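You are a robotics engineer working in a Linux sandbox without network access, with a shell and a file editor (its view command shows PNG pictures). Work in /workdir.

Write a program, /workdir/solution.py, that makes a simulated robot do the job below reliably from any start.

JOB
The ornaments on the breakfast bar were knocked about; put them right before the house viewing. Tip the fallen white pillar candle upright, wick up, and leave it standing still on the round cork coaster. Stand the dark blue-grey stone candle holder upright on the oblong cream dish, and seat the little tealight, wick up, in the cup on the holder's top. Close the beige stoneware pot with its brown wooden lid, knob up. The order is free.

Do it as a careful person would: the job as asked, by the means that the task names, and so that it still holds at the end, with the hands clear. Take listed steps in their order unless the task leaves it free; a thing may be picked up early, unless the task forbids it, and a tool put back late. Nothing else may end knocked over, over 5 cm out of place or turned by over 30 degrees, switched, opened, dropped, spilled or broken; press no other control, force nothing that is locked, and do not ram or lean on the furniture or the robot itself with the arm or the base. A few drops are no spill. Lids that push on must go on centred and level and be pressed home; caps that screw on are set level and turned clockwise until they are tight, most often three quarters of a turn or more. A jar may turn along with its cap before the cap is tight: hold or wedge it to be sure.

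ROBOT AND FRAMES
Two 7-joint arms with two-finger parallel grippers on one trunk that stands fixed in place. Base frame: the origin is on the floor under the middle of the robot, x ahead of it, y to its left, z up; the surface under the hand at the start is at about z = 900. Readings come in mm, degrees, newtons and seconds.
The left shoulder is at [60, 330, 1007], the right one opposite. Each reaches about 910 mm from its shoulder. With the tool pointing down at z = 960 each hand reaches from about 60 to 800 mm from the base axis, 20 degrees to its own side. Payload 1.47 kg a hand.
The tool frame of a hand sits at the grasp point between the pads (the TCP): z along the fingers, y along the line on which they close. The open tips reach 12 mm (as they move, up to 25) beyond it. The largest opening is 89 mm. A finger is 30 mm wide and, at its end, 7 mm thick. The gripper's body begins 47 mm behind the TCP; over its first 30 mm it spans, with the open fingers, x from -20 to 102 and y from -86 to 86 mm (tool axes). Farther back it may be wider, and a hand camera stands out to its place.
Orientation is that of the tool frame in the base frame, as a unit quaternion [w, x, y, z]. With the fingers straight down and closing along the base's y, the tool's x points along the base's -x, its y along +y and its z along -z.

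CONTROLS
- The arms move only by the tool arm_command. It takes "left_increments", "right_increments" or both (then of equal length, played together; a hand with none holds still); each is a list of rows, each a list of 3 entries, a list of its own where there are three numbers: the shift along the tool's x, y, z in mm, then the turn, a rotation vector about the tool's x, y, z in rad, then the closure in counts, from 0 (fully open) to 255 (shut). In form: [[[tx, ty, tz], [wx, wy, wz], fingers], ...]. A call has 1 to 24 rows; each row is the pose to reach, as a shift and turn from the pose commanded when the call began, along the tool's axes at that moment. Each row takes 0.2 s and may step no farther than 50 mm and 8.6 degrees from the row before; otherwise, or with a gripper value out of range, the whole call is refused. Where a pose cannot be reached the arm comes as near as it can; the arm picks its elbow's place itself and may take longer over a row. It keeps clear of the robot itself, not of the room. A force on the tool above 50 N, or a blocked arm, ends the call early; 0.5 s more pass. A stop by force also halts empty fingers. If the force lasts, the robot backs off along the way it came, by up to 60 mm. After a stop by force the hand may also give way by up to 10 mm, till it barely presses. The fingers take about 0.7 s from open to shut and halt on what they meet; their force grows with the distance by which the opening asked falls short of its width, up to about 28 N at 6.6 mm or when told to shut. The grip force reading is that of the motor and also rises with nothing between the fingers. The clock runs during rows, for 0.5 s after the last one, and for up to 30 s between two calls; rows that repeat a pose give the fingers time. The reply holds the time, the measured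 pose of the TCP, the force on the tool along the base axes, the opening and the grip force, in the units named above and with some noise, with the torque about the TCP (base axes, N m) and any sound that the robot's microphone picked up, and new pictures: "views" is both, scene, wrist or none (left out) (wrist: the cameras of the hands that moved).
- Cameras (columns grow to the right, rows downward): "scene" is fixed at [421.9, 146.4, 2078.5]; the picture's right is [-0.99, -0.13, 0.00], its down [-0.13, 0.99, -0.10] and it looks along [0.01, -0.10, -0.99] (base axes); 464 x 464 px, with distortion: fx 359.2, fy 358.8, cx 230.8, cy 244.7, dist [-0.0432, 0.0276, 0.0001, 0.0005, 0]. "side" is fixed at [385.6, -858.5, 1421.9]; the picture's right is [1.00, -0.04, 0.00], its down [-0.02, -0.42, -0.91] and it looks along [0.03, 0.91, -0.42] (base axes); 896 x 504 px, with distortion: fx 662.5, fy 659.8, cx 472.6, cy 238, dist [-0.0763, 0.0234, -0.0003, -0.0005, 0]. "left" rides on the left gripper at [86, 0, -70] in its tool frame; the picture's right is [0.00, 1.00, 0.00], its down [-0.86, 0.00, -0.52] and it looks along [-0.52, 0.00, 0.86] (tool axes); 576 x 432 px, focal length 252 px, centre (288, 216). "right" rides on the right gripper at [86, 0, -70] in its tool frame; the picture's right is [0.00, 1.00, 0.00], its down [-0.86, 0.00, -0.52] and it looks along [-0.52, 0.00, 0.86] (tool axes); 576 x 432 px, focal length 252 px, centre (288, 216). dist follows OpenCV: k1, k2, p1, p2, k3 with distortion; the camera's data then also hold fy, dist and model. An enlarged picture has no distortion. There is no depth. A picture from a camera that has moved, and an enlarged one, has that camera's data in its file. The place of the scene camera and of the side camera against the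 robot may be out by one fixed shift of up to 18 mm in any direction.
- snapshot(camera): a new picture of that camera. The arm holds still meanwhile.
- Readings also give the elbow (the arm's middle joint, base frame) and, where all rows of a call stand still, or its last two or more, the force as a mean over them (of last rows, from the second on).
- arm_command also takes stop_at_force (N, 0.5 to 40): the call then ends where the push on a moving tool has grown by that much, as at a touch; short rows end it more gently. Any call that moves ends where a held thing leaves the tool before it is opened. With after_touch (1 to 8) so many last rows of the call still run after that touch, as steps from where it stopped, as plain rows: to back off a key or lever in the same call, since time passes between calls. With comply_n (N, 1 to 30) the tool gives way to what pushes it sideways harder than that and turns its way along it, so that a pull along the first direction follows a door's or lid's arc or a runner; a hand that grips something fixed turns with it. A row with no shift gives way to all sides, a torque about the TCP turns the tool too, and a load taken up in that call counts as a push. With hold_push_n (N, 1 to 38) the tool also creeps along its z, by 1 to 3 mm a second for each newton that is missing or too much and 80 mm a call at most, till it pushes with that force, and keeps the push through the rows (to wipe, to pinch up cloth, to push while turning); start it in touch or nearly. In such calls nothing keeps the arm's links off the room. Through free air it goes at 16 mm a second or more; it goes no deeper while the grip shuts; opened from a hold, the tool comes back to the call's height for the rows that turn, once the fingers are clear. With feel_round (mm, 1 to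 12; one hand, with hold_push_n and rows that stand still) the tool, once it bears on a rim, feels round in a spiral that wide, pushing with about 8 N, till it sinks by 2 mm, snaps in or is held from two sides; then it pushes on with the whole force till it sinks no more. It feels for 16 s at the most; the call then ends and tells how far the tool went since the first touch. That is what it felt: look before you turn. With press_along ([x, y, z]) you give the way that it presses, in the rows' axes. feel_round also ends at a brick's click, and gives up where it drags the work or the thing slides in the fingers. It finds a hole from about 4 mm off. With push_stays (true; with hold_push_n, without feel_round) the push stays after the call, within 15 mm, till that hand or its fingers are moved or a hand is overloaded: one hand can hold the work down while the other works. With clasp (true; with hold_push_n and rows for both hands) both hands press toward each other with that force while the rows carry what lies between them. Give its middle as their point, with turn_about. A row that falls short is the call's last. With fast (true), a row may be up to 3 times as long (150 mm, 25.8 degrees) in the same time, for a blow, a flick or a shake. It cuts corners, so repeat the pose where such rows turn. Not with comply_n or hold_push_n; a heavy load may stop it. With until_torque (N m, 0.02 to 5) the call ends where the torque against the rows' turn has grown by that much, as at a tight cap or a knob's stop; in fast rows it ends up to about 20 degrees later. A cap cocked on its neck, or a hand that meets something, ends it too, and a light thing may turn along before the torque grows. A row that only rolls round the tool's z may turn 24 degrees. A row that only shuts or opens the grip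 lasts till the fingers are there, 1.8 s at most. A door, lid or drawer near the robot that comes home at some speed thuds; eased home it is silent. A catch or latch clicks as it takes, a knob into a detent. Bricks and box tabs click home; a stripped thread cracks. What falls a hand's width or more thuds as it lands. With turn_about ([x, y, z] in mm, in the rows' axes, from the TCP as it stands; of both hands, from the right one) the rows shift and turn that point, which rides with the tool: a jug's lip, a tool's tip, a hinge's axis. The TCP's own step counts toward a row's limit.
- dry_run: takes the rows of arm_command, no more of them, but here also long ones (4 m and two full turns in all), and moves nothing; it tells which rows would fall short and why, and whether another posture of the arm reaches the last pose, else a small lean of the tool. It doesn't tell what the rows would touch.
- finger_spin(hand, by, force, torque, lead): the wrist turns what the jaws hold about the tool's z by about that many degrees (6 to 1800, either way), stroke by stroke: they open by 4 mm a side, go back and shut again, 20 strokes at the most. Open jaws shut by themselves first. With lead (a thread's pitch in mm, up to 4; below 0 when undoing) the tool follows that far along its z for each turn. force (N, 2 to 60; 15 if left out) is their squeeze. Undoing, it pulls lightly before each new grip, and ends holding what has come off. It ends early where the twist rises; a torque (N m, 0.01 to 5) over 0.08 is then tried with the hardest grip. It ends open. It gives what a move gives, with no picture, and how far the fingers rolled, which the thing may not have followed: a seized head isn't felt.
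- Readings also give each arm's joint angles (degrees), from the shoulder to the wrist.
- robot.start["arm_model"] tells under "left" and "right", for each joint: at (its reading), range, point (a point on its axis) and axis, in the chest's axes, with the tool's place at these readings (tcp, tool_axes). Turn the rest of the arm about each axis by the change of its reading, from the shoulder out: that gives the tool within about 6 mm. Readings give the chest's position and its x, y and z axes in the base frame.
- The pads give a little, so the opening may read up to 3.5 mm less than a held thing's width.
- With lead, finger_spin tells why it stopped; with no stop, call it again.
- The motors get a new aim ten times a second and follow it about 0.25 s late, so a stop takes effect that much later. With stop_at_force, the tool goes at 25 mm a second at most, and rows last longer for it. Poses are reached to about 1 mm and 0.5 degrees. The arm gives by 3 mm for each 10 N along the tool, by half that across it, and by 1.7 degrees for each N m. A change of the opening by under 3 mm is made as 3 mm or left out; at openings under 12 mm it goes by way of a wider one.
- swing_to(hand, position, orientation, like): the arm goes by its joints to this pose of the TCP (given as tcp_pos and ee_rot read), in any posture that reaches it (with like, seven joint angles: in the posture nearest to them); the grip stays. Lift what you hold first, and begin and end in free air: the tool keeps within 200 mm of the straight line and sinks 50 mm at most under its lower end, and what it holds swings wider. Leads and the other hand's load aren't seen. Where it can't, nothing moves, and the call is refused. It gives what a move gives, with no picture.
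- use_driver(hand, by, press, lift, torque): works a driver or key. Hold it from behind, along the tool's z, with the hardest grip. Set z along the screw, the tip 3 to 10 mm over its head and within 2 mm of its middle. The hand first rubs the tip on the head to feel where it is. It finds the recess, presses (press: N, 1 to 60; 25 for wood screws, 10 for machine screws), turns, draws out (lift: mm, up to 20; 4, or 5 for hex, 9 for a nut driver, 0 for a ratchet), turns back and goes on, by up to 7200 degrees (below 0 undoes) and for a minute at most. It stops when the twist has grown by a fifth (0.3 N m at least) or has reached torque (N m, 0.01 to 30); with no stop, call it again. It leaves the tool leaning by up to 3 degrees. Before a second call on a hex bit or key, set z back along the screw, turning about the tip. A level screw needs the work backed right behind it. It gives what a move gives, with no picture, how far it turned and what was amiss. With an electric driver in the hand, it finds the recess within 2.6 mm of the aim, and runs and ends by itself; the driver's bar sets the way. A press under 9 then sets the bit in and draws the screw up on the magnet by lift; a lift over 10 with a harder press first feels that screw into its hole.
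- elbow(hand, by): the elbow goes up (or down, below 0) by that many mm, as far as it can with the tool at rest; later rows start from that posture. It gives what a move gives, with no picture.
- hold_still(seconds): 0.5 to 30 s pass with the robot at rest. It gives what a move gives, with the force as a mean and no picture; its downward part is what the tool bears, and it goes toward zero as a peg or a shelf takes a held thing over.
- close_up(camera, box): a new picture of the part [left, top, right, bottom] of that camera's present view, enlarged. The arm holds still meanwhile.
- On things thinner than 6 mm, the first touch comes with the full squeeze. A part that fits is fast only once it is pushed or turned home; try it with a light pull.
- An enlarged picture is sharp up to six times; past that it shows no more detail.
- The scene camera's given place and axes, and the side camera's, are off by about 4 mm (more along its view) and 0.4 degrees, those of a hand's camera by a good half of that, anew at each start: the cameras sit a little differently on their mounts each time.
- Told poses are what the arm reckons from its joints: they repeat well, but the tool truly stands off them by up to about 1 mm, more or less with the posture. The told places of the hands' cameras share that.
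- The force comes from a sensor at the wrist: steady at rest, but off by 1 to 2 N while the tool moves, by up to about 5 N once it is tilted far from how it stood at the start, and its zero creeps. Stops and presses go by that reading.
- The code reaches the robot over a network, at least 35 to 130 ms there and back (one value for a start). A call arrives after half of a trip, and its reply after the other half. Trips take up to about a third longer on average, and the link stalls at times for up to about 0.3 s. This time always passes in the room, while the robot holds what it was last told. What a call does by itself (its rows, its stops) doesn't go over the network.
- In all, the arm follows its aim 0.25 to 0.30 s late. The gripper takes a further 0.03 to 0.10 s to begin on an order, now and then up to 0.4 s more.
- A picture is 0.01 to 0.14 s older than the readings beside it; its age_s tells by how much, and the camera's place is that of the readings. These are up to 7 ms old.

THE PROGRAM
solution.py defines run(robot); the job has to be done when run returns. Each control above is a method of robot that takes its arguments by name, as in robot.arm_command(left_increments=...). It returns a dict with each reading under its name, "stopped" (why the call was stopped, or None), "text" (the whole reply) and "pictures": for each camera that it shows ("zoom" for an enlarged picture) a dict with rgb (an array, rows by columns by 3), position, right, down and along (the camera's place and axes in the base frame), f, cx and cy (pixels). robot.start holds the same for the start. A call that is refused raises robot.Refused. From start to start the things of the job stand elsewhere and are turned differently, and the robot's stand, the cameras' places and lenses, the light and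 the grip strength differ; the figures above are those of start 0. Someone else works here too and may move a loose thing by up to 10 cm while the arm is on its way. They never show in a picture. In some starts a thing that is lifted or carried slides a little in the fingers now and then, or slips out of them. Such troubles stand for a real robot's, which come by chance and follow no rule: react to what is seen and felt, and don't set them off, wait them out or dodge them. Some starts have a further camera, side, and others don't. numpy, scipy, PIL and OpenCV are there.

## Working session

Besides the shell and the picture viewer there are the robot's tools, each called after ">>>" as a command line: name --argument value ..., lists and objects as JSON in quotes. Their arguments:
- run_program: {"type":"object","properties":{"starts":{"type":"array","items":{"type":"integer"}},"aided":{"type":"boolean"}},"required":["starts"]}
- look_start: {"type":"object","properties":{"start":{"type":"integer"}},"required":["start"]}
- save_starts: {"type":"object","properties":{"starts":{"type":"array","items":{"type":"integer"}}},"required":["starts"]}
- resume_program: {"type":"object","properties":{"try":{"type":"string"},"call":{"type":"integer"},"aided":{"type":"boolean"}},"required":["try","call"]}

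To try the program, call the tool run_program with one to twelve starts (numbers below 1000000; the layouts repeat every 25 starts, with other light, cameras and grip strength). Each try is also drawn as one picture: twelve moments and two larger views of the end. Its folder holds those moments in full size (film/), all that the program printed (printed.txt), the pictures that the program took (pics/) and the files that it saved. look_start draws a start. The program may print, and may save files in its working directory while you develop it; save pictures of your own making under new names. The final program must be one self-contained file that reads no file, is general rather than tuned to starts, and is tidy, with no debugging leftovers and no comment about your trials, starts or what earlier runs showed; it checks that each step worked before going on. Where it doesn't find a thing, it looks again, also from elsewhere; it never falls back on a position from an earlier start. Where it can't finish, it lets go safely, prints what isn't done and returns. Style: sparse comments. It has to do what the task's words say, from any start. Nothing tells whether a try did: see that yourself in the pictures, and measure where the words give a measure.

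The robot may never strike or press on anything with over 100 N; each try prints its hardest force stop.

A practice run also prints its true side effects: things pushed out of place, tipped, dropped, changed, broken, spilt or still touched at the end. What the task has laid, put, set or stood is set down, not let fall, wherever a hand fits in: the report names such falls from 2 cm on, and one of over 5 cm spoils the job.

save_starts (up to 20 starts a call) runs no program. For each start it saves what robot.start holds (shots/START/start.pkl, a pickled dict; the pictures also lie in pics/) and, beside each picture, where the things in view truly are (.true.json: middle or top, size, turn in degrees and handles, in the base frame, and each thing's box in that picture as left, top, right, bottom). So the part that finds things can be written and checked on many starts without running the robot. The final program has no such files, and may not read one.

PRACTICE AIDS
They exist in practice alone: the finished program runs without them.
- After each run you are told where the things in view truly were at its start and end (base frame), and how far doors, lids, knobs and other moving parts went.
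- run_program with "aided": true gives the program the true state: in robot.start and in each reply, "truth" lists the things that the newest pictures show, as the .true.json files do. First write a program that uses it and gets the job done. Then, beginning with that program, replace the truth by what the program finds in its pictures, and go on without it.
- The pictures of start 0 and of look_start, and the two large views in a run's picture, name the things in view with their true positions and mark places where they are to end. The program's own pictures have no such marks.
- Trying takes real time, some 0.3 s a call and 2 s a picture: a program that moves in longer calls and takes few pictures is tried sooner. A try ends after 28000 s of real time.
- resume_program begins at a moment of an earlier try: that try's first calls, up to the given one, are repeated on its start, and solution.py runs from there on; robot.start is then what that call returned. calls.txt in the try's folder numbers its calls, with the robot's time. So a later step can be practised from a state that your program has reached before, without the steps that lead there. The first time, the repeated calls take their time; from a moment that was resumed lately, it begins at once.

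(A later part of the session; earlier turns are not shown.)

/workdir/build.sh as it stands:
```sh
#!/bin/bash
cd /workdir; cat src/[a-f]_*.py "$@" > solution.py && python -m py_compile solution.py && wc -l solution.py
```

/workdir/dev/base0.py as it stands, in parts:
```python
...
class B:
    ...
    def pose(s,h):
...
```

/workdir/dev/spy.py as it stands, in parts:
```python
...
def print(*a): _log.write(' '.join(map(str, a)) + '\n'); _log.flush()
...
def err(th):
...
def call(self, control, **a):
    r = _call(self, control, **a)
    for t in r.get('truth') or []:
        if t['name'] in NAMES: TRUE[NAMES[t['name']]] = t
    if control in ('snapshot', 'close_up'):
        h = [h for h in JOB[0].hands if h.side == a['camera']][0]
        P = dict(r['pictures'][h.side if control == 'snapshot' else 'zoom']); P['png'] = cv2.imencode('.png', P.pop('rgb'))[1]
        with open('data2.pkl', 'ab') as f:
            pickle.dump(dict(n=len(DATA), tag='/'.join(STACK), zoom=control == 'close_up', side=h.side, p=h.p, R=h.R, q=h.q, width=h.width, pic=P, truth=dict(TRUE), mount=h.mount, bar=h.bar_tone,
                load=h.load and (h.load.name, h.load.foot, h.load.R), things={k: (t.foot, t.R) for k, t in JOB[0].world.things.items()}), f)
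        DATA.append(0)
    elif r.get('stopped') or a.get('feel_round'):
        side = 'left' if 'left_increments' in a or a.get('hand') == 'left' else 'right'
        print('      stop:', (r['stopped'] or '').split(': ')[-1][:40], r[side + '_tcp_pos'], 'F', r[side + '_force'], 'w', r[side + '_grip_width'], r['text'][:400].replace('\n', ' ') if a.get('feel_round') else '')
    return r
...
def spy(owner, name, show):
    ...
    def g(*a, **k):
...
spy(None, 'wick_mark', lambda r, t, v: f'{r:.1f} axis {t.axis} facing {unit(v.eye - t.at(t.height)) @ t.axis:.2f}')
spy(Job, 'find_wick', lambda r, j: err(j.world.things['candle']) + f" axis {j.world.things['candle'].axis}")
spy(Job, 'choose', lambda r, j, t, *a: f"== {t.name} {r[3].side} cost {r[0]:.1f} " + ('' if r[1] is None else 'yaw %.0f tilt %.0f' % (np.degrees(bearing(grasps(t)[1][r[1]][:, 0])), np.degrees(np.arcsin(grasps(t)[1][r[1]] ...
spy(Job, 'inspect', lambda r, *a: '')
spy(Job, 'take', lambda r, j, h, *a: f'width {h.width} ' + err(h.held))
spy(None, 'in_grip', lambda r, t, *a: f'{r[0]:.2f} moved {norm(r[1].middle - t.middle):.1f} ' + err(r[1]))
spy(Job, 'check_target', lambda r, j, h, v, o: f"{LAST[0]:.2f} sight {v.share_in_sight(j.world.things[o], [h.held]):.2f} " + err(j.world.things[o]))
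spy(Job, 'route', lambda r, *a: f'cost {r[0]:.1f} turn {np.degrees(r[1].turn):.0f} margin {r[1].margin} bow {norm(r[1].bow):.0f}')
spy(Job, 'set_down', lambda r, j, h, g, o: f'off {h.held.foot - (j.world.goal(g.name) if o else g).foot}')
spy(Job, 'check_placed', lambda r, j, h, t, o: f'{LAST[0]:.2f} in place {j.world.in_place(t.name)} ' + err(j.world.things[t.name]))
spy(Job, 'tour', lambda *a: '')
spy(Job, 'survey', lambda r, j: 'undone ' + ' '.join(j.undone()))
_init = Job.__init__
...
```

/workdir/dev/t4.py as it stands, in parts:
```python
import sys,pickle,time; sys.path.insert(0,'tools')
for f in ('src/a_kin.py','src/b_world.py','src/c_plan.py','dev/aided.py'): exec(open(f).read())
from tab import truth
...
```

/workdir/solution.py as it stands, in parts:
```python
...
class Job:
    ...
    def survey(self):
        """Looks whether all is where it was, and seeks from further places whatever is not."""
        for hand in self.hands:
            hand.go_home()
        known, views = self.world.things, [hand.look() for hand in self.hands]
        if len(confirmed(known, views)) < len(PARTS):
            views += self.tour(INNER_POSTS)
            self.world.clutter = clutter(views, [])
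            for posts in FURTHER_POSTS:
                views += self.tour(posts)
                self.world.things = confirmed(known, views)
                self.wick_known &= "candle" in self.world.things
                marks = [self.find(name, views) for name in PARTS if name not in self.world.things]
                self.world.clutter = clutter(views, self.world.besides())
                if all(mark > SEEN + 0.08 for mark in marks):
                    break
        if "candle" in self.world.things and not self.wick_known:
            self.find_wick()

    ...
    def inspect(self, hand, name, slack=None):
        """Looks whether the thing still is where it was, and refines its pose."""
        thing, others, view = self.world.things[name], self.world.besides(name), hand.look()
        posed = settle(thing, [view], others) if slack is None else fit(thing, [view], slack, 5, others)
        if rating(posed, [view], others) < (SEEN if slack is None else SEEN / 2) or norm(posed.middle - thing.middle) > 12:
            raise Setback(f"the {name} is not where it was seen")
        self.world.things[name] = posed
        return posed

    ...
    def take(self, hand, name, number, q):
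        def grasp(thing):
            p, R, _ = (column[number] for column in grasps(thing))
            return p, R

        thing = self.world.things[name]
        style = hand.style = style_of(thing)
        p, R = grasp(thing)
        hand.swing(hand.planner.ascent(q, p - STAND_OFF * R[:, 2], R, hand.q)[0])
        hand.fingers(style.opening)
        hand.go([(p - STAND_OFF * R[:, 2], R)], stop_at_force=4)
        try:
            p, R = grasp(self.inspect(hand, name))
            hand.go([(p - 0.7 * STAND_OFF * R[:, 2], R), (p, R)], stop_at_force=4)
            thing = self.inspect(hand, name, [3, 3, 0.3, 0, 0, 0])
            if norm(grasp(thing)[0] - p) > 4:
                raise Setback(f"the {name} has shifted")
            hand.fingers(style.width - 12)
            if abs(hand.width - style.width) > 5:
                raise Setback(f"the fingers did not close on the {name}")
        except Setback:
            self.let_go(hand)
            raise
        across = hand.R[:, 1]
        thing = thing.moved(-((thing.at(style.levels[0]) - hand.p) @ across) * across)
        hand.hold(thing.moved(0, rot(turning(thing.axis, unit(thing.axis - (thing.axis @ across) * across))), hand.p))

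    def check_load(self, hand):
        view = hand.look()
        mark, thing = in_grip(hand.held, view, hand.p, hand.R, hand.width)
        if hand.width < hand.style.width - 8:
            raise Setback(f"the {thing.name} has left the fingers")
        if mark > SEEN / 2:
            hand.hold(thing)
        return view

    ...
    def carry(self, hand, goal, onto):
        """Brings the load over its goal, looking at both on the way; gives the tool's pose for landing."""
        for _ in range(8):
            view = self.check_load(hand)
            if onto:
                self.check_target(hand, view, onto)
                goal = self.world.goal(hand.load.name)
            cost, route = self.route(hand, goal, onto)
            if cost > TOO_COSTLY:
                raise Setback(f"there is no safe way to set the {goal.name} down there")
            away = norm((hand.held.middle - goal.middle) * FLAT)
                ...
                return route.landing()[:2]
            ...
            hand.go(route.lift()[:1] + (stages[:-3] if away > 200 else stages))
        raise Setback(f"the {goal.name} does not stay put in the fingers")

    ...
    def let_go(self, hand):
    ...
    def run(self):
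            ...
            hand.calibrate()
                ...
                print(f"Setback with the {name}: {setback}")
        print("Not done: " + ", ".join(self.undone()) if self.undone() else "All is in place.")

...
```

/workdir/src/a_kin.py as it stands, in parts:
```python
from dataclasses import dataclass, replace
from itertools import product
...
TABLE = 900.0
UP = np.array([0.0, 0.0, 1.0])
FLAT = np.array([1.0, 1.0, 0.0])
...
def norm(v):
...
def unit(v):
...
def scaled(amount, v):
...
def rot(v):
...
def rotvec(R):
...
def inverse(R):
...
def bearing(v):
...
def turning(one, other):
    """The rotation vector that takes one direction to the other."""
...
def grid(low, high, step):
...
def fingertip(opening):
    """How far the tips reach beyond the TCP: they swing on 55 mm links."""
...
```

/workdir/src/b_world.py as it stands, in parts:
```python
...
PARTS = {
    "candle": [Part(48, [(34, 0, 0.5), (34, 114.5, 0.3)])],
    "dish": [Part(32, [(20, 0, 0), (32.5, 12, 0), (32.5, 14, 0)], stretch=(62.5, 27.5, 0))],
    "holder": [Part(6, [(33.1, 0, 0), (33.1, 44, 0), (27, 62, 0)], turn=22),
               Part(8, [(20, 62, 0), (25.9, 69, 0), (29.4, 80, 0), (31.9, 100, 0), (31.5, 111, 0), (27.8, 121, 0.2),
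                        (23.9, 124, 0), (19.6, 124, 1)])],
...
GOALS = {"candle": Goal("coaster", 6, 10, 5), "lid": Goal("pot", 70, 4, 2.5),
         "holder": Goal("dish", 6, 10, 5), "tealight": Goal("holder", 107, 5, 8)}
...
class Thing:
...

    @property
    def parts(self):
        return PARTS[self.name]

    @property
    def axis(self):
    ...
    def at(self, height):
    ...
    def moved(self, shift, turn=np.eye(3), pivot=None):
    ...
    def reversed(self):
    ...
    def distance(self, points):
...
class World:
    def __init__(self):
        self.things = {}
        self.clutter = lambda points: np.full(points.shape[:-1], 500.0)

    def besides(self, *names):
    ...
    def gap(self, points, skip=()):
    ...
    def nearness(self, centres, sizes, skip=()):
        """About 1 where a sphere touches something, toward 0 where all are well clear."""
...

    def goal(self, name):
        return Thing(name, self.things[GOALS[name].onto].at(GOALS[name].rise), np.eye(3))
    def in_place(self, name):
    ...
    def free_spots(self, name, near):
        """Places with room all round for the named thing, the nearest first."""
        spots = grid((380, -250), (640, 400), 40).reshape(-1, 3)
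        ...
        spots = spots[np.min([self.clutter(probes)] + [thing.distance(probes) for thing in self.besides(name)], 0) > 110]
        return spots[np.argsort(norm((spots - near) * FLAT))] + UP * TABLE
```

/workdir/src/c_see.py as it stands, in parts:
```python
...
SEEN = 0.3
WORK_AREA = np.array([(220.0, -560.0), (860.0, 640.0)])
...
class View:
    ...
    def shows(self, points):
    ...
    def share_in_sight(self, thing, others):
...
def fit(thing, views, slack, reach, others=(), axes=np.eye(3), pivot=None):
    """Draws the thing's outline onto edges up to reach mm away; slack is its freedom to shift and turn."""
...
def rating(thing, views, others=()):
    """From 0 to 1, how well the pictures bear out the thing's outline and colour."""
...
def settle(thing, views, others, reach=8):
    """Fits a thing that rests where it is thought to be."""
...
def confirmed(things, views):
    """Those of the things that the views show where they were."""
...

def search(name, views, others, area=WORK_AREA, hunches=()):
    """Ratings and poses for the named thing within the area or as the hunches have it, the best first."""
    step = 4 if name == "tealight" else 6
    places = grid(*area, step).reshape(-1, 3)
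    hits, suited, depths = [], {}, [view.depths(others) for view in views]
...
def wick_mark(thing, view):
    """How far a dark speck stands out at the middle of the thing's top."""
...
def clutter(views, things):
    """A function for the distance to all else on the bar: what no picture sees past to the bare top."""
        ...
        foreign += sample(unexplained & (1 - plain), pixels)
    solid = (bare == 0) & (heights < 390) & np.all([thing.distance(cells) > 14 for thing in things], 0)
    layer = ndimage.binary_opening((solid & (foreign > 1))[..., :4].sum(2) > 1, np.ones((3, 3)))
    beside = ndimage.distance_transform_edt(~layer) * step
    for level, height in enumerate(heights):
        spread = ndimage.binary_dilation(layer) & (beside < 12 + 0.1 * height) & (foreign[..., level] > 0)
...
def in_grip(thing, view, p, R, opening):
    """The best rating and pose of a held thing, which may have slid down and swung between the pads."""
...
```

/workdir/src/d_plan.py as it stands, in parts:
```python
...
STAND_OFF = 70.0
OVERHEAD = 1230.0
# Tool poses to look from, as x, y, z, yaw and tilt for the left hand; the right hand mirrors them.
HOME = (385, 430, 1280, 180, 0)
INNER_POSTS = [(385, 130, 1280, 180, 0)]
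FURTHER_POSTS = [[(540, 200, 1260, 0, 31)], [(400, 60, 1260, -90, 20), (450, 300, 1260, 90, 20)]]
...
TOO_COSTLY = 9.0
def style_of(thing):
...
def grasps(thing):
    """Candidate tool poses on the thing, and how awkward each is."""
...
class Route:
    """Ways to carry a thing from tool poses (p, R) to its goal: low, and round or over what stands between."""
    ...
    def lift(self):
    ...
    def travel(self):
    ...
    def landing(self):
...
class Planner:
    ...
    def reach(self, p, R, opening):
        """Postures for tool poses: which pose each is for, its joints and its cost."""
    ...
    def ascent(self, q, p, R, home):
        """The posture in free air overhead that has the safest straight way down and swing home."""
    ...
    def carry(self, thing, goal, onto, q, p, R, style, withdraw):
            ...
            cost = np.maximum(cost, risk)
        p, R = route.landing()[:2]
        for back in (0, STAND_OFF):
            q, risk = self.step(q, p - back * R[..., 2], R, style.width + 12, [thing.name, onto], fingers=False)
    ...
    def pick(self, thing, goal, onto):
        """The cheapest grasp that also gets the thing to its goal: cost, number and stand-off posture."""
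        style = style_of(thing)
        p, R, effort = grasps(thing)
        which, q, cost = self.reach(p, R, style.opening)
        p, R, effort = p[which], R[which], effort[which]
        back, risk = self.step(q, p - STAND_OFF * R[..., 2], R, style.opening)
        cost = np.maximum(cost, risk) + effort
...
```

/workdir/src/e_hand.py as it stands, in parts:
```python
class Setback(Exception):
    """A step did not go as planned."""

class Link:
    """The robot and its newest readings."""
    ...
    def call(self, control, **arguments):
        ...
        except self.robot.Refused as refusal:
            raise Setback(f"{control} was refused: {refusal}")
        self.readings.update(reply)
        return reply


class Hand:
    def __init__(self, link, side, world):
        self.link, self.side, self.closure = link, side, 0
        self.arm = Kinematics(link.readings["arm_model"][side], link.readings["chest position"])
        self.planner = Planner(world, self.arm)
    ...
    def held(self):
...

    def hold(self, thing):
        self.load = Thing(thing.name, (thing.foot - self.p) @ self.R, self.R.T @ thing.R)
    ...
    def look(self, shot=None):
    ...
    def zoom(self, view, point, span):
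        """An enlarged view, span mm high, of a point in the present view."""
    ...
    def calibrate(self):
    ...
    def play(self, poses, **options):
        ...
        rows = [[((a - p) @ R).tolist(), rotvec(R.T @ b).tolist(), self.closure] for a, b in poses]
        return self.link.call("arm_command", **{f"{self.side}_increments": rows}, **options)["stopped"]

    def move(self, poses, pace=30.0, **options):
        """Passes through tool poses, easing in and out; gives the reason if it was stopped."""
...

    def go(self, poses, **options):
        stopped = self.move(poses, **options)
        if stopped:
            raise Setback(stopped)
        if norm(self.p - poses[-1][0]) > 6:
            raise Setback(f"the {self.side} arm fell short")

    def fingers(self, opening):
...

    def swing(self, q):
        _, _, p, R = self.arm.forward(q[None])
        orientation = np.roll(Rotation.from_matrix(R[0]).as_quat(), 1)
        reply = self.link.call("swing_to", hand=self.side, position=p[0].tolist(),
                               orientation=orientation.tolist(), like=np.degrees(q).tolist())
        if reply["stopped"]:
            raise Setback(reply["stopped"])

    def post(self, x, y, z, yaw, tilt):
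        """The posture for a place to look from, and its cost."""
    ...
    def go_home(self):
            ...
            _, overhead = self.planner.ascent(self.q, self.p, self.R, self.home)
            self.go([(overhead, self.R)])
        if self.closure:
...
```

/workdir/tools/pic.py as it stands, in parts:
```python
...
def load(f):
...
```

```bash
cd /workdir && grep -n -A40 "== tealight" runs/012_start2/log.txt | sed -e 's/stopped in row.*as far along as the tool/STOP/' | cut -c1-210 | head -48
```

```text
90:choose#53 t=397 c=1 == tealight right cost 1.6 yaw 30 tilt 16
91-      rating 0.68 tealight [708.8 -19.3 907.7] lean 0.0 ERR [ 0.8 -1.3 -0.3] true tilt 0
92-      rating 0.50 tealight [708.5 -19.2 908. ] lean 0.0 ERR [ 0.5 -1.2  0. ] true tilt 0
93-take#55 t=422 c=0 width 37.8 tealight [708.1 -18.5 908. ] lean 0.0 ERR [ 0.1 -0.5 -1. ] true tilt 0
94-route#55 t=422 c=0 cost 0.3 turn 0 margin 22.0 bow 89
95-  in_grip#56 t=423 c=0 0.51 moved 1.9 tealight [708.8 -18.4 931.6] lean 0.4 ERR [ 0.8 -0.4  1.6] true tilt 0
96-  check_target#56 t=423 c=0 0.51 sight 0.00 holder [ 475.8 -103.8  968.3] lean 0.5 ERR [1.8 0.2 0.3] true tilt 0
97-  route#56 t=423 c=0 cost 0.3 turn 0 margin 22.0 bow 89
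98-  in_grip#57 t=426 c=0 0.49 moved 0.4 tealight [ 591.5 -148.9 1006.1] lean 0.3 ERR [1.5 0.1 1.1] true tilt 1
99-  check_target#57 t=426 c=0 0.49 sight 0.29 holder [ 475.8 -103.8  968.3] lean 0.5 ERR [1.8 0.2 0.3] true tilt 0
100-  route#57 t=426 c=0 cost 0.2 turn 0 margin 22.0 bow 0
101-  in_grip#58 t=428 c=0 0.60 moved 1.6 tealight [ 476.6 -103.5 1059.2] lean 1.1 ERR [1.6 0.5 2.2] true tilt 0
102-  check_target#58 t=428 c=0 0.49 sight 0.47 holder [ 475.4 -104.   968.2] lean 0.5 ERR [1.4 0.  0.2] true tilt 0
103-  route#58 t=428 c=0 cost 0.2 turn 0 margin 22.0 bow 0
104-  in_grip#59 t=431 c=0 0.62 moved 0.2 tealight [ 474.8 -103.1 1045. ] lean 0.5 ERR [1.8 0.9 2. ] true tilt 2
105-  check_target#59 t=431 c=0 0.50 sight 0.43 holder [ 475.6 -104.1  968.1] lean 0.5 ERR [ 1.6 -0.1  0.1] true tilt 0
106-      stop: STOP got [474.2, -106.1, 1058.7] F [-0.4, 0.5, 0.3] w 37.8 
107-  in_grip#60 t=434 c=0 0.55 moved 0.1 tealight [ 475.7 -105.1 1035.4] lean 0.1 ERR [1.7 0.9 2.4] true tilt 1
108-  in_grip#61 t=436 c=0 0.60 moved 0.3 tealight [ 475.2 -104.8 1055.4] lean 0.1 ERR [2.2 0.2 2.4] true tilt 1
109-  check_target#61 t=436 c=0 0.48 sight 0.46 holder [ 475.3 -104.   968.1] lean 0.5 ERR [ 1.3 -0.   0.1] true tilt 0
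110-  route#61 t=436 c=0 cost 0.2 turn 0 margin 22.0 bow 0
111-  in_grip#62 t=438 c=0 0.63 moved 0.1 tealight [ 474.5 -104.3 1045.3] lean 0.1 ERR [2.5 0.7 3.3] true tilt 1
112-  check_target#62 t=438 c=0 0.52 sight 0.46 holder [ 475.4 -104.2  968. ] lean 0.5 ERR [ 1.4 -0.2  0. ] true tilt 0
113-      stop: STOP got [474.2, -105.7, 1058.7] F [-0.6, 0.5, 0.4] w 37.8 
114-  in_grip#63 t=442 c=0 0.55 moved 0.3 tealight [ 476.  -104.5 1036.1] lean 0.3 ERR [2.  0.5 3.1] true tilt 1
115-  in_grip#64 t=443 c=0 0.59 moved 0.2 tealight [ 475.5 -104.5 1055.6] lean 0.1 ERR [2.5 0.5 2.6] true tilt 1
116-  check_target#64 t=443 c=0 0.49 sight 0.47 holder [ 475.4 -104.2  967.9] lean 0.5 ERR [ 1.4 -0.2 -0.1] true tilt 0
117-  route#64 t=443 c=0 cost 0.2 turn 0 margin 22.0 bow 0
118-  in_grip#65 t=446 c=0 0.62 moved 0.0 tealight [ 475.5 -104.6 1044.8] lean 0.1 ERR [2.5 0.4 2.8] true tilt 1
119-  check_target#65 t=446 c=0 0.52 sight 0.44 holder [ 475.3 -104.1  967.9] lean 0.5 ERR [ 1.3 -0.1 -0.1] true tilt 0
120-      stop: STOP got [473.5, -104.9, 1058.6] F [0.2, 0.9, 0.6] w 37.8 
121-  in_grip#66 t=449 c=0 0.55 moved 0.5 tealight [ 475.4 -103.7 1036.2] lean 0.4 ERR [2.4 1.3 3.2] true tilt 1
122-  in_grip#67 t=450 c=0 0.60 moved 0.4 tealight [ 474.6 -104.5 1055.9] lean 0.2 ERR [2.6 0.5 2.9] true tilt 1
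123-  check_target#67 t=450 c=0 0.51 sight 0.49 holder [ 475.3 -104.1  967.8] lean 0.5 ERR [ 1.3 -0.1 -0.2] true tilt 0
124-  route#67 t=450 c=0 cost 0.2 turn 0 margin 22.0 bow 0
125-  in_grip#68 t=453 c=0 0.62 moved 0.2 tealight [ 474.2 -103.6 1044.8] lean 0.2 ERR [2.2 0.4 2.8] true tilt 1
126-  check_target#68 t=453 c=0 0.49 sight 0.45 holder [ 475.3 -104.   967.8] lean 0.5 ERR [ 1.3 -0.  -0.2] true tilt 0
127-      stop: STOP got [474.4, -105.8, 1058.5] F [0.1, 0.7, 0.3] w 37.8 
128-  in_grip#69 t=457 c=0 0.55 moved 0.1 tealight [ 476.1 -104.7 1035.7] lean 0.1 ERR [2.1 0.3 2.7] true tilt 1
129-Setback with the tealight: the tealight does not come to rest
130-  confirmed#73 t=495 c=1 cand 0.62/2 dish 0.76/1 hold 0.54/2 pot 0.40/1 coas 0.42/3 lid 0.50/1 teal 0.03/7
```

```bash
cd /workdir && mkdir -p old/src3 && cp src/* old/src3/ && python - <<'E'
import re
def sub(f,a,b):
    s=open(f).read(); assert s.count(a)==1,(f,a,s.count(a)); open(f,'w').write(s.replace(a,b))
sub('src/b_world.py','''        self.things = {}
        self.clutter''','''        self.things = {}
        self.blocked = {name: [] for name in GOALS}
        self.clutter''')
sub('src/b_world.py','''    def goal(self, name):''','''    def in_sight(self, point, eye, skip):
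        line = point + scaled(np.linspace(0, 1, 80), eye - point)
        return min(self.gap(line, skip).min(), self.clutter(line).min()) > 10

    def goal(self, name):''')
sub('src/c_see.py','''    solid = (bare == 0) & (heights < 390) & np.all([thing.distance(cells) > 14 for thing in things], 0)
''','''    solid = (bare == 0) & (heights < 390)
    for thing in things:
        solid &= thing.distance(cells) > 14
''')
sub('src/d_plan.py','''        p, R = route.landing()[:2]
        for back''','''        p, R, middle, Q = route.landing()
        centres = (middle + 12 * UP)[:, None] + (load[:, :3] - thing.middle) @ inverse(Q)
        cost = np.maximum(cost, 5 * self.world.nearness(centres, load[:, 3:], [thing.name, onto]))
        for back''')
sub('src/d_plan.py','''        p, R, effort = grasps(thing)
        which''','''        p, R, effort = grasps(thing)
        for tried in self.world.blocked[thing.name]:
            effort = effort + 4 * np.exp(-(norm(rotvec(R @ tried.T)) / 0.5) ** 2)
        which''')
sub('src/e_hand.py','''class Link:''','''class Blocked(Setback):
    """An arm did not get where it was sent."""


class Link:''')
sub('src/e_hand.py','raise Setback(f"{control} was','raise Blocked(f"{control} was')
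sub('src/e_hand.py','''        self.readings.update(reply)
        return reply
''','''        self.readings.update(reply)
        return reply

    def motion(self, control, **arguments):
        """Gives the reason, in short, if the motion was stopped."""
        stopped = self.call(control, **arguments)["stopped"]
        return stopped and stopped.split(";")[0]
''')
sub('src/e_hand.py','''return self.link.call("arm_command", **{f"{self.side}_increments": rows}, **options)["stopped"]''','''return self.link.motion("arm_command", **{f"{self.side}_increments": rows}, **options)''')
sub('src/e_hand.py','''    def go(self, poses, **options):
        stopped = self.move(poses, **options)
        if stopped:
            raise Setback(stopped)
        if norm(self.p - poses[-1][0]) > 6:
            raise Setback(f"the {self.side} arm fell short")
''','''    def go(self, poses, within=6, **options):
        stopped = self.move(poses, **options)
        if stopped or norm(self.p - poses[-1][0]) > within:
            raise Blocked(stopped or f"the {self.side} arm fell short")
''')
sub('src/e_hand.py','''        reply = self.link.call("swing_to", hand=self.side, position=p[0].tolist(),
                               orientation=orientation.tolist(), like=np.degrees(q).tolist())
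        if reply["stopped"]:
            raise Setback(reply["stopped"])
''','''        stopped = self.link.motion("swing_to", hand=self.side, position=p[0].tolist(),
                                   orientation=orientation.tolist(), like=np.degrees(q).tolist())
        if stopped:
            raise Blocked(stopped)
''')
sub('src/e_hand.py','self.go([(overhead, self.R)])','self.go([(overhead, self.R)], within=80)')
sub('src/e_hand.py','''    def hold(self, thing):''','''    @property
    def lowest_tip(self):
        return self.p[2] + fingertip(self.width) * self.R[2, 2] - 15 * abs(self.R[2, 0])

    def hold(self, thing):''')
sub('src/e_hand.py','''    def swing(self, q):''','''    def let_go(self):
        self.load = None
        self.fingers(self.style.opening)
        self.move([(self.p - STAND_OFF * self.R[:, 2], self.R)], pace=20)

    def swing(self, q):''')
E
cat > src/f_job.py <<'E'


@dataclass
class Plan:
    cost: float
    grasp: int
    stand_off: np.ndarray
    hand: Hand
    goal: Thing
    onto: str


class Job:
    def __init__(self, robot):
        self.link, self.world = Link(robot), World()
        self.hands = [Hand(self.link, side, self.world) for side in ("left", "right")]
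        self.wicks_found = set()
        self.tries = dict.fromkeys(GOALS, 0)

    def tour(self, posts):
        """Yields each hand at each of the posts that it can safely reach."""
        for hand in self.hands:
            for q, cost in (hand.post(*post) for post in posts):
                with suppress(Blocked):
                    if cost < TOO_COSTLY:
                        hand.swing(q)
                        yield hand
            hand.go_home()

    def find(self, name, views):
        stackable = name in GOALS and GOALS[name].onto in self.world.things
        finds = search(name, views, self.world.besides(name), [self.world.goal(name)] if stackable else [])
        if not finds or finds[0][0] < SEEN:
            return 0
        mark, self.world.things[name] = finds[0]
        return mark

    def survey(self):
        """Looks whether all is where it was, and seeks from further places whatever is not."""
        world = self.world
        for hand in self.hands:
            if hand.bar_tone is None:
                hand.calibrate()
            hand.go_home()
        known, views = world.things, [hand.look() for hand in self.hands]
        if len(confirmed(known, views)) < len(PARTS):
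            views += [hand.look() for hand in self.tour(INNER_POSTS)]
            world.clutter = clutter(views, [])
            for posts in FURTHER_POSTS:
                views += [hand.look() for hand in self.tour(posts)]
                world.things = confirmed(known, views)
                self.wicks_found &= world.things.keys()
                marks = [self.find(name, views) for name in PARTS if name not in world.things]
                world.clutter = clutter(views, world.besides())
                if all(mark > SEEN + 0.08 for mark in marks):
                    break
        if "candle" in world.things:
            self.find_wick("candle")
        if world.in_place("tealight"):
            self.find_wick("tealight")

    def wick_vote(self, hand, thing):
        """1 if the thing's top seems to be its wick end, -1 if its foot does, 0 if neither shows."""
        view = hand.look()
        sign = np.sign((view.eye - thing.middle) @ thing.axis)
        end = thing if sign > 0 else thing.reversed()
        face, skip = end.at(end.height), [thing.name, GOALS[thing.name].onto]
        if unit(view.eye - face) @ end.axis < 0.2 or view.shows(face) < 1 or not self.world.in_sight(face, view.eye, skip):
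            return 0
        close = hand.zoom(view, face, 3.5 * thing.radius)
        mark = wick_mark(fit(end, [close], [4, 4, 4, 0, 0, 0], 6), close)
        return sign * (int(mark > 1.9) - int(mark < 1.4))

    def find_wick(self, name):
        """Turns the thing's pose end for end if need be, so that its axis points to the wick."""
        if name in self.wicks_found:
            return
        thing = self.world.things[name]
        votes = int(thing.upright) + sum(self.wick_vote(hand, thing) for hand in self.hands)
        for posts in (INNER_POSTS, *FURTHER_POSTS):
            if abs(votes) < 2:
                votes += sum(self.wick_vote(hand, thing) for hand in self.tour(posts))
        self.world.things[name] = thing if votes >= 0 else thing.reversed()
        self.wicks_found.add(name)

    def inspect(self, hand, name, slack=None):
        """Looks whether the thing still is where it was, and refines its pose."""
        thing, others, view = self.world.things.pop(name), self.world.besides(), hand.look()
        posed = settle(thing, [view], others) if slack is None else fit(thing, [view], slack, 5, others)
        if rating(posed, [view], others) < (SEEN if slack is None else SEEN / 2) or norm(posed.middle - thing.middle) > 12:
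            raise Setback(f"the {name} is not where it was seen")
        self.world.things[name] = posed
        return posed

    def choose(self, goal, onto):
        thing = self.world.things[goal.name]
        plans = [Plan(*hand.planner.pick(thing, goal, onto), hand, goal, onto) for hand in self.hands]
        return min(plans, key=lambda plan: plan.cost)

    def plan(self, name):
        """Straight to the goal if it can be, else to a spot that both hands reach."""
        direct = self.choose(self.world.goal(name), GOALS[name].onto)
        if direct.cost > TOO_COSTLY and norm((self.world.things[name].foot - MIDDLE) * FLAT) > 100:
            for spot in self.world.free_spots(name, MIDDLE)[:3]:
                relay = self.choose(spot, None)
                if relay.cost < direct.cost - 4:
                    return replace(relay, cost=relay.cost + 4)
        return direct

    def take(self, plan):
        def grasp(thing):
            return [column[plan.grasp] for column in grasps(thing)[:2]]

        hand, name = plan.hand, plan.goal.name
        style = hand.style = style_of(self.world.things[name])
        p, R = grasp(self.world.things[name])
        try:
            hand.swing(hand.planner.ascent(plan.stand_off, p - STAND_OFF * R[:, 2], R, hand.q)[0])
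            hand.fingers(style.opening)
            hand.go([(p - STAND_OFF * R[:, 2], R)], stop_at_force=4)
            p, R = grasp(self.inspect(hand, name))
            hand.go([(p - 0.7 * STAND_OFF * R[:, 2], R), (p, R)], stop_at_force=4)
        except Blocked:
            self.world.blocked[name].append(R)
            raise
        thing = self.inspect(hand, name, [3, 3, 0.3, 0, 0, 0])
        if norm(grasp(thing)[0] - p) > 4:
            raise Setback(f"the {name} has shifted")
        hand.fingers(style.width - 12)
        if abs(hand.width - style.width) > 5:
            raise Setback(f"the fingers did not close on the {name}")
        across = hand.R[:, 1]
        thing = thing.moved(-((thing.at(style.levels[0]) - hand.p) @ across) * across)
        hand.hold(thing.moved(0, rot(turning(thing.axis, unit(thing.axis - (thing.axis @ across) * across))), hand.p))

    def check_load(self, hand):
        view = hand.look()
        mark, thing = in_grip(hand.held, view, hand.p, hand.R, hand.width)
        if hand.width < hand.style.width - 8:
            hand.load = None
            raise Setback(f"the {thing.name} has left the fingers")
        if mark > SEEN / 2:
            hand.hold(thing)
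        return view

    def check_target(self, hand, view, onto):
        target, others = self.world.things[onto], [hand.held, *self.world.besides(onto, hand.load.name)]
        if view.share_in_sight(target, others) > 0.3:
            posed = settle(target, [view], others)
            if rating(posed, [view], others) > SEEN:
                self.world.things[onto] = posed

    def sighted_goal(self, hand, goal, onto):
        """Looks at the load and at what it goes onto, and gives the goal as it now is."""
        view = self.check_load(hand)
        if not onto:
            return goal
        self.check_target(hand, view, onto)
        return self.world.goal(goal.name)

    def route(self, hand, goal, onto, withdraw=0):
        state = hand.q[None], hand.p[None], hand.R[None]
        (cost,), (turn,), (margin,) = hand.planner.carry(hand.held, goal, onto, *state, hand.style, withdraw)
        return cost, Route(self.world, hand.held, goal, hand.p, hand.R, turn, margin, withdraw)

    def carry(self, hand, goal, onto):
        """Brings the load over its goal, looking at both on the way; gives the tool's pose for landing."""
        for _ in range(8):
            goal = self.sighted_goal(hand, goal, onto)
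            cost, route = self.route(hand, goal, onto)
            if cost > TOO_COSTLY:
                raise Setback(f"there is no safe way to set the {goal.name} down there")
            away = norm((hand.held.middle - goal.middle) * FLAT)
            if away < 8 and norm(route.tipping) < 0.1 and not route.turn:
                return route.landing()[:2]
            stages = route.travel()
            hand.go(route.lift()[:1] + (stages[:-3] if away > 200 else stages))
        raise Setback(f"the {goal.name} does not stay put in the fingers")

    def lower(self, hand, goal, onto, p, R):
        """Lowers the load until it bears, and tells whether it then is where it should be."""
        if not hand.move([(p - UP * 12, R)], pace=2, stop_at_force=3):
            return False
        if onto == "pot":
            self.press_home(hand, goal)
        self.check_load(hand)
        if onto == "holder":
            return hand.lowest_tip < self.world.things[onto].top + 4.5
        return hand.held.foot[2] < goal.foot[2] + 5 and hand.held.lean < 7

    def press_home(self, hand, goal):
        if hand.held.foot[2] > goal.foot[2] + 2:
            hand.play([(hand.p, hand.R)] * 3, hold_push_n=8, feel_round=4)

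    def set_down(self, hand, goal, onto):
        hover = UP * (24 if onto == "holder" else 11)
        for _ in range(4):
            p, R = self.carry(hand, goal, onto)
            hand.go([(p * FLAT + UP * hand.p[2], R)])
            hand.move([(p + hover, R)], stop_at_force=4)
            goal = self.sighted_goal(hand, goal, onto)
            Q = rot(turning(hand.held.axis, UP))
            p, R = goal.foot + Q @ (hand.p - hand.held.foot), Q @ hand.R
            if norm(p + hover - hand.p) < 10:
                hand.go([(p + hover, R)], pace=5)
                if self.lower(hand, goal, onto, p, R):
                    return
            hand.go([(hand.p + UP * 20, hand.R)])
        raise Setback(f"the {goal.name} does not come to rest")

    def put_aside(self, hand):
        """Sets the load on a free spot, or failing that on whatever is under it."""
        with suppress(Setback):
            self.check_load(hand)
            for spot in self.world.free_spots(hand.load.name, hand.p)[:12]:
                if self.route(hand, spot, None)[0] < TOO_COSTLY - 2:
                    return self.set_down(hand, spot, None)
        with suppress(Setback):
            self.check_load(hand) if hand.load else None
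            if hand.load:
                hand.move([(hand.p * FLAT + UP * (TABLE + 25), hand.R)], stop_at_force=3)

    def check_placed(self, hand, thing):
        view = hand.look()
        posed = fit(settle(thing, [view], []), [view], [3, 3, 3, 0.06, 0.06, 0.05], 3)
        self.world.things[thing.name] = posed if rating(posed, [view]) > SEEN else thing

    def transfer(self, plan):
        hand, goal, onto = plan.hand, plan.goal, plan.onto
        try:
            self.take(plan)
            hand.go(self.route(hand, goal, onto, hand.style.withdraw)[1].lift(), pace=20)
            self.set_down(hand, goal, onto)
            thing = hand.held.moved(UP * (goal.foot[2] - hand.held.foot[2]))
        except Setback:
            if hand.load:
                self.put_aside(hand)
            raise
        finally:
            hand.let_go()
        self.check_placed(hand, thing)
        self.wicks_found.discard(thing.name)

    def undone(self):
        return [name for name in GOALS if not self.world.in_place(name)]

    def ready(self, name):
        things, onto = self.world.things, GOALS[name].onto
        return (name in things and things[name].lean < 150 and onto in things and onto not in self.undone()
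                and self.tries[name] < 6)

    def next_plan(self):
        """The first step that is easy, else the one that is least hard."""
        plans = []
        for name in filter(self.ready, self.undone()):
            plan = self.plan(name)
            if plan.cost < 2 * TOO_COSTLY:
                plans.append((max(plan.cost, 4) + 2 * (self.tries[name] // 2), len(plans), plan))
        return min(plans)[2] if plans else None

    def run(self):
        for _ in range(30):
            try:
                self.survey()
                plan = self.next_plan()
                if not plan:
                    break
                self.tries[plan.goal.name] += 1
                self.transfer(plan)
            except Setback as setback:
                print(f"Setback: {setback}")
        for name in self.undone():
            print(f"Not done: the {name} is not upright in its place on the {GOALS[name].onto}.")
        if not self.undone():
            print("All is in place.")


def run(robot):
    Job(robot).run()
E
python - <<'E'
def sub(f,a,b):
    s=open(f).read(); assert s.count(a)==1,(f,a,s.count(a)); open(f,'w').write(s.replace(a,b))
import os; os.chdir('/workdir')
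sub('src/a_kin.py','from dataclasses','from contextlib import suppress\nfrom dataclasses')
sub('src/b_world.py','''"""Places with room all round for the named thing, the nearest first."""''','''"""The named thing upright at places with room all round, the nearest first."""''')
sub('src/b_world.py','''        return spots[np.argsort(norm((spots - near) * FLAT))] + UP * TABLE''','''        return [Thing(name, spot + UP * TABLE, np.eye(3)) for spot in spots[np.argsort(norm((spots - near) * FLAT))]]''')
sub('src/d_plan.py','OVERHEAD = 1230.0\n','OVERHEAD = 1230.0\nMIDDLE = np.array([460.0, 0.0, TABLE])\n')
sub('src/c_see.py','def search(name, views, others, area=WORK_AREA, hunches=()):\n    """Ratings and poses for the named thing within the area or as the hunches have it, the best first."""','def search(name, views, others, hunches=()):\n    """Ratings and poses for the named thing on the bar or as the hunches have it, the best first."""')
sub('src/c_see.py','places = grid(*area, step)','places = grid(*WORK_AREA, step)')
sub('dev/spy.py','''print('      stop:', (r['stopped'] or '').split(': ')[-1][:40]''','''print('      stop:', (r['stopped'] or '').split(';')[0].split(': ')[-1][:40]''')
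sub('dev/spy.py','''spy(Job, 'find_wick', lambda r, j: err(j.world.things['candle']) + f" axis {j.world.things['candle'].axis}")''','''spy(Job, 'wick_vote', lambda r, j, h, t: f"{t.name} {h.side} vote {r}")''')
sub('dev/spy.py','''spy(Job, 'choose', lambda r, j, t, *a: f"== {t.name} {r[3].side} cost {r[0]:.1f} " + ('' if r[1] is None else 'yaw %.0f tilt %.0f' % (np.degrees(bearing(grasps(t)[1][r[1]][:, 0])), np.degrees(np.arcsin(grasps(t)[1][r[1]][2, 0])))))''',
'''def _plan(r, j):
    t = j.world.things[r.goal.name]
    return f"{t.name}>{r.onto} {r.hand.side} cost {r.cost:.1f} " + ('' if r.grasp is None else 'yaw %.0f tilt %.0f' % (np.degrees(bearing(grasps(t)[1][r.grasp][:, 0])), np.degrees(np.arcsin(grasps(t)[1][r.grasp][2, 0]))))
spy(Job, 'plan', lambda r, j, *a: _plan(r, j))
spy(Job, 'next_plan', lambda r, j: r and '== ' + _plan(r, j))
spy(Job, 'put_aside', lambda r, j, h: f'at {h.p}')
spy(Job, 'lower', lambda r, j, h, g, o, *a: f'{r} foot {h.held.foot - g.foot} lean {h.held.lean:.1f}' + (f" tip {h.lowest_tip - j.world.things[o].top:.1f}" if o == 'holder' else ''))''')
sub('dev/spy.py','''spy(Job, 'take', lambda r, j, h, *a: f'width {h.width} ' + err(h.held))''','''spy(Job, 'take', lambda r, j, p: f'width {p.hand.width} ' + err(p.hand.held))''')
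sub('dev/spy.py','''spy(Job, 'set_down', lambda r, j, h, g, o: f'off {h.held.foot - (j.world.goal(g.name) if o else g).foot}')\n''','')
sub('dev/spy.py','''spy(Job, 'check_placed', lambda r, j, h, t, o: f'{LAST[0]:.2f} in place''','''spy(Job, 'check_placed', lambda r, j, h, t: f'{LAST[0]:.2f} in place''')
sub('dev/spy.py','''spy(Job, 'tour', lambda *a: '')\n''','')
sub('dev/spy.py','''f"{LAST[0]:.2f} sight {v.share_in_sight(j.world.things[o], [h.held]):.2f} "''','''f"{rating(settle(j.world.things[o], [v], [h.held]), [v], [h.held]):.2f} sight {v.share_in_sight(j.world.things[o], [h.held]):.2f} "''')
E
./build.sh dev/spy.py
```

```text
1347 solution.py
```

>>> run_program --starts '[1,3,18,21]' --aided true

```text
start 1: the program ran to its end; ended at 448 s after 186 calls; force stops 0; side effects: none; picture: runs/014_start1/film.png
truly, at the start (base frame, mm): pillar candle middle [607.0, -1.0, 934.0], turned 0.0 degrees; coaster middle [516.0, 287.0, 903.0], turned -167.0 degrees; stone candle holder middle [684.0, -372.0, 962.0], turned -68.0 degrees; butter dish middle [357.0, -94.0, 908.0], turned 53.0 degrees; tealight middle [446.0, 24.0, 908.0], turned -145.0 degrees; candle holder cup top [684.0, -372.0, 1007.0], turned -90.0 degrees; wooden lid middle [550.0, -135.0, 916.0], turned -89.0 degrees; stoneware pot middle [315.0, 427.0, 937.0], turned 35.0 degrees
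truly, at the end (base frame, mm): pillar candle middle [516.0, 288.0, 965.0], turned 1.0 degrees; coaster middle [516.0, 287.0, 903.0], turned -167.0 degrees; stone candle holder middle [358.0, -94.0, 968.0], turned 17.0 degrees; butter dish middle [357.0, -94.0, 908.0], turned 53.0 degrees; tealight middle [358.0, -95.0, 1022.0], turned -146.0 degrees; candle holder cup top [358.0, -94.0, 1013.0], turned -5.0 degrees; wooden lid middle [316.0, 427.0, 986.0], turned -89.0 degrees; stoneware pot middle [315.0, 427.0, 937.0], turned 35.0 degrees; leaf bunch middle [749.0, -420.0, 1092.0], turned -90.0 degrees; teaspoon middle [615.0, 460.0, 907.0], turned -82.0 degrees
All is in place. setbacks 0

start 3: the program ran to its end; ended at 451 s after 191 calls; force stops 0; side effects: none; picture: runs/014_start3/film.png
truly, at the start (base frame, mm): pillar candle middle [556.0, -10.0, 948.0], turned -49.0 degrees; coaster middle [471.0, 261.0, 903.0], turned -7.0 degrees; stone candle holder middle [684.0, -372.0, 962.0], turned -68.0 degrees; butter dish middle [500.0, 88.0, 908.0], turned 100.0 degrees; tealight middle [397.0, 362.0, 908.0], turned -39.0 degrees; candle holder cup top [684.0, -372.0, 1007.0], turned -90.0 degrees; wooden lid middle [550.0, -135.0, 916.0], turned -89.0 degrees; stoneware pot middle [283.0, 449.0, 937.0], turned 28.0 degrees
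truly, at the end (base frame, mm): pillar candle middle [471.0, 261.0, 965.0], turned -75.0 degrees; coaster middle [471.0, 261.0, 903.0], turned -7.0 degrees; stone candle holder middle [501.0, 88.0, 968.0], turned -50.0 degrees; butter dish middle [500.0, 88.0, 908.0], turned 100.0 degrees; tealight middle [501.0, 89.0, 1022.0], turned -39.0 degrees; candle holder cup top [501.0, 88.0, 1013.0], turned -72.0 degrees; wooden lid middle [284.0, 449.0, 986.0], turned -90.0 degrees; stoneware pot middle [283.0, 449.0, 937.0], turned 28.0 degrees; leaf bunch middle [750.0, -420.0, 1092.0], turned -90.0 degrees; teaspoon middle [615.0, 460.0, 907.0], turned -82.0 degrees
All is in place. setbacks 0

start 18: the program ran to its end; ended at 472 s after 201 calls; force stops 0; side effects: none; picture: runs/014_start18/film.png
truly, at the start (base frame, mm): pillar candle middle [556.0, -45.0, 934.0], turned -2.0 degrees; coaster middle [471.0, 245.0, 903.0], turned -48.0 degrees; stone candle holder middle [684.0, -422.0, 962.0], turned -68.0 degrees; butter dish middle [336.0, -156.0, 908.0], turned 154.0 degrees; tealight middle [714.0, 15.0, 908.0], turned 43.0 degrees; candle holder cup top [684.0, -422.0, 1007.0], turned -90.0 degrees; wooden lid middle [550.0, -185.0, 916.0], turned -89.0 degrees; stoneware pot middle [519.0, 62.0, 937.0], turned -99.0 degrees
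truly, at the end (base frame, mm): pillar candle middle [471.0, 245.0, 965.0], turned -98.0 degrees; coaster middle [471.0, 245.0, 903.0], turned -48.0 degrees; stone candle holder middle [339.0, -154.0, 968.0], turned -69.0 degrees; butter dish middle [336.0, -156.0, 908.0], turned 154.0 degrees; tealight middle [339.0, -153.0, 1022.0], turned -50.0 degrees; candle holder cup top [339.0, -154.0, 1013.0], turned -91.0 degrees; wooden lid middle [519.0, 62.0, 986.0], turned -90.0 degrees; stoneware pot middle [519.0, 62.0, 937.0], turned -99.0 degrees; leaf bunch middle [750.0, -470.0, 1092.0], turned -90.0 degrees; sugar bowl lid middle [680.0, 520.0, 976.0], turned -90.0 degrees; teaspoon middle [615.0, 410.0, 907.0], turned -82.0 degrees
All is in place. setbacks 1

start 21: the program ran to its end; ended at 378 s after 164 calls; force stops 0; side effects: none; picture: runs/014_start21/film.png
truly, at the start (base frame, mm): pillar candle middle [606.0, 6.0, 934.0], turned -2.0 degrees; coaster middle [527.0, 248.0, 903.0], turned 98.0 degrees; stone candle holder middle [734.0, -372.0, 962.0], turned -68.0 degrees; butter dish middle [393.0, -166.0, 908.0], turned -111.0 degrees; tealight middle [477.0, 135.0, 908.0], turned -133.0 degrees; candle holder cup top [734.0, -372.0, 1007.0], turned -90.0 degrees; wooden lid middle [600.0, -135.0, 916.0], turned -89.0 degrees; stoneware pot middle [492.0, 416.0, 937.0], turned -66.0 degrees
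truly, at the end (base frame, mm): pillar candle middle [527.0, 248.0, 965.0], turned -82.0 degrees; coaster middle [527.0, 248.0, 903.0], turned 97.0 degrees; stone candle holder middle [393.0, -166.0, 968.0], turned 20.0 degrees; butter dish middle [393.0, -166.0, 908.0], turned -111.0 degrees; tealight middle [393.0, -165.0, 1022.0], turned -137.0 degrees; candle holder cup top [393.0, -166.0, 1013.0], turned -2.0 degrees; wooden lid middle [492.0, 416.0, 986.0], turned -90.0 degrees; stoneware pot middle [492.0, 416.0, 937.0], turned -66.0 degrees; leaf bunch middle [803.0, -420.0, 1092.0], turned -89.0 degrees
All is in place. setbacks 0
```

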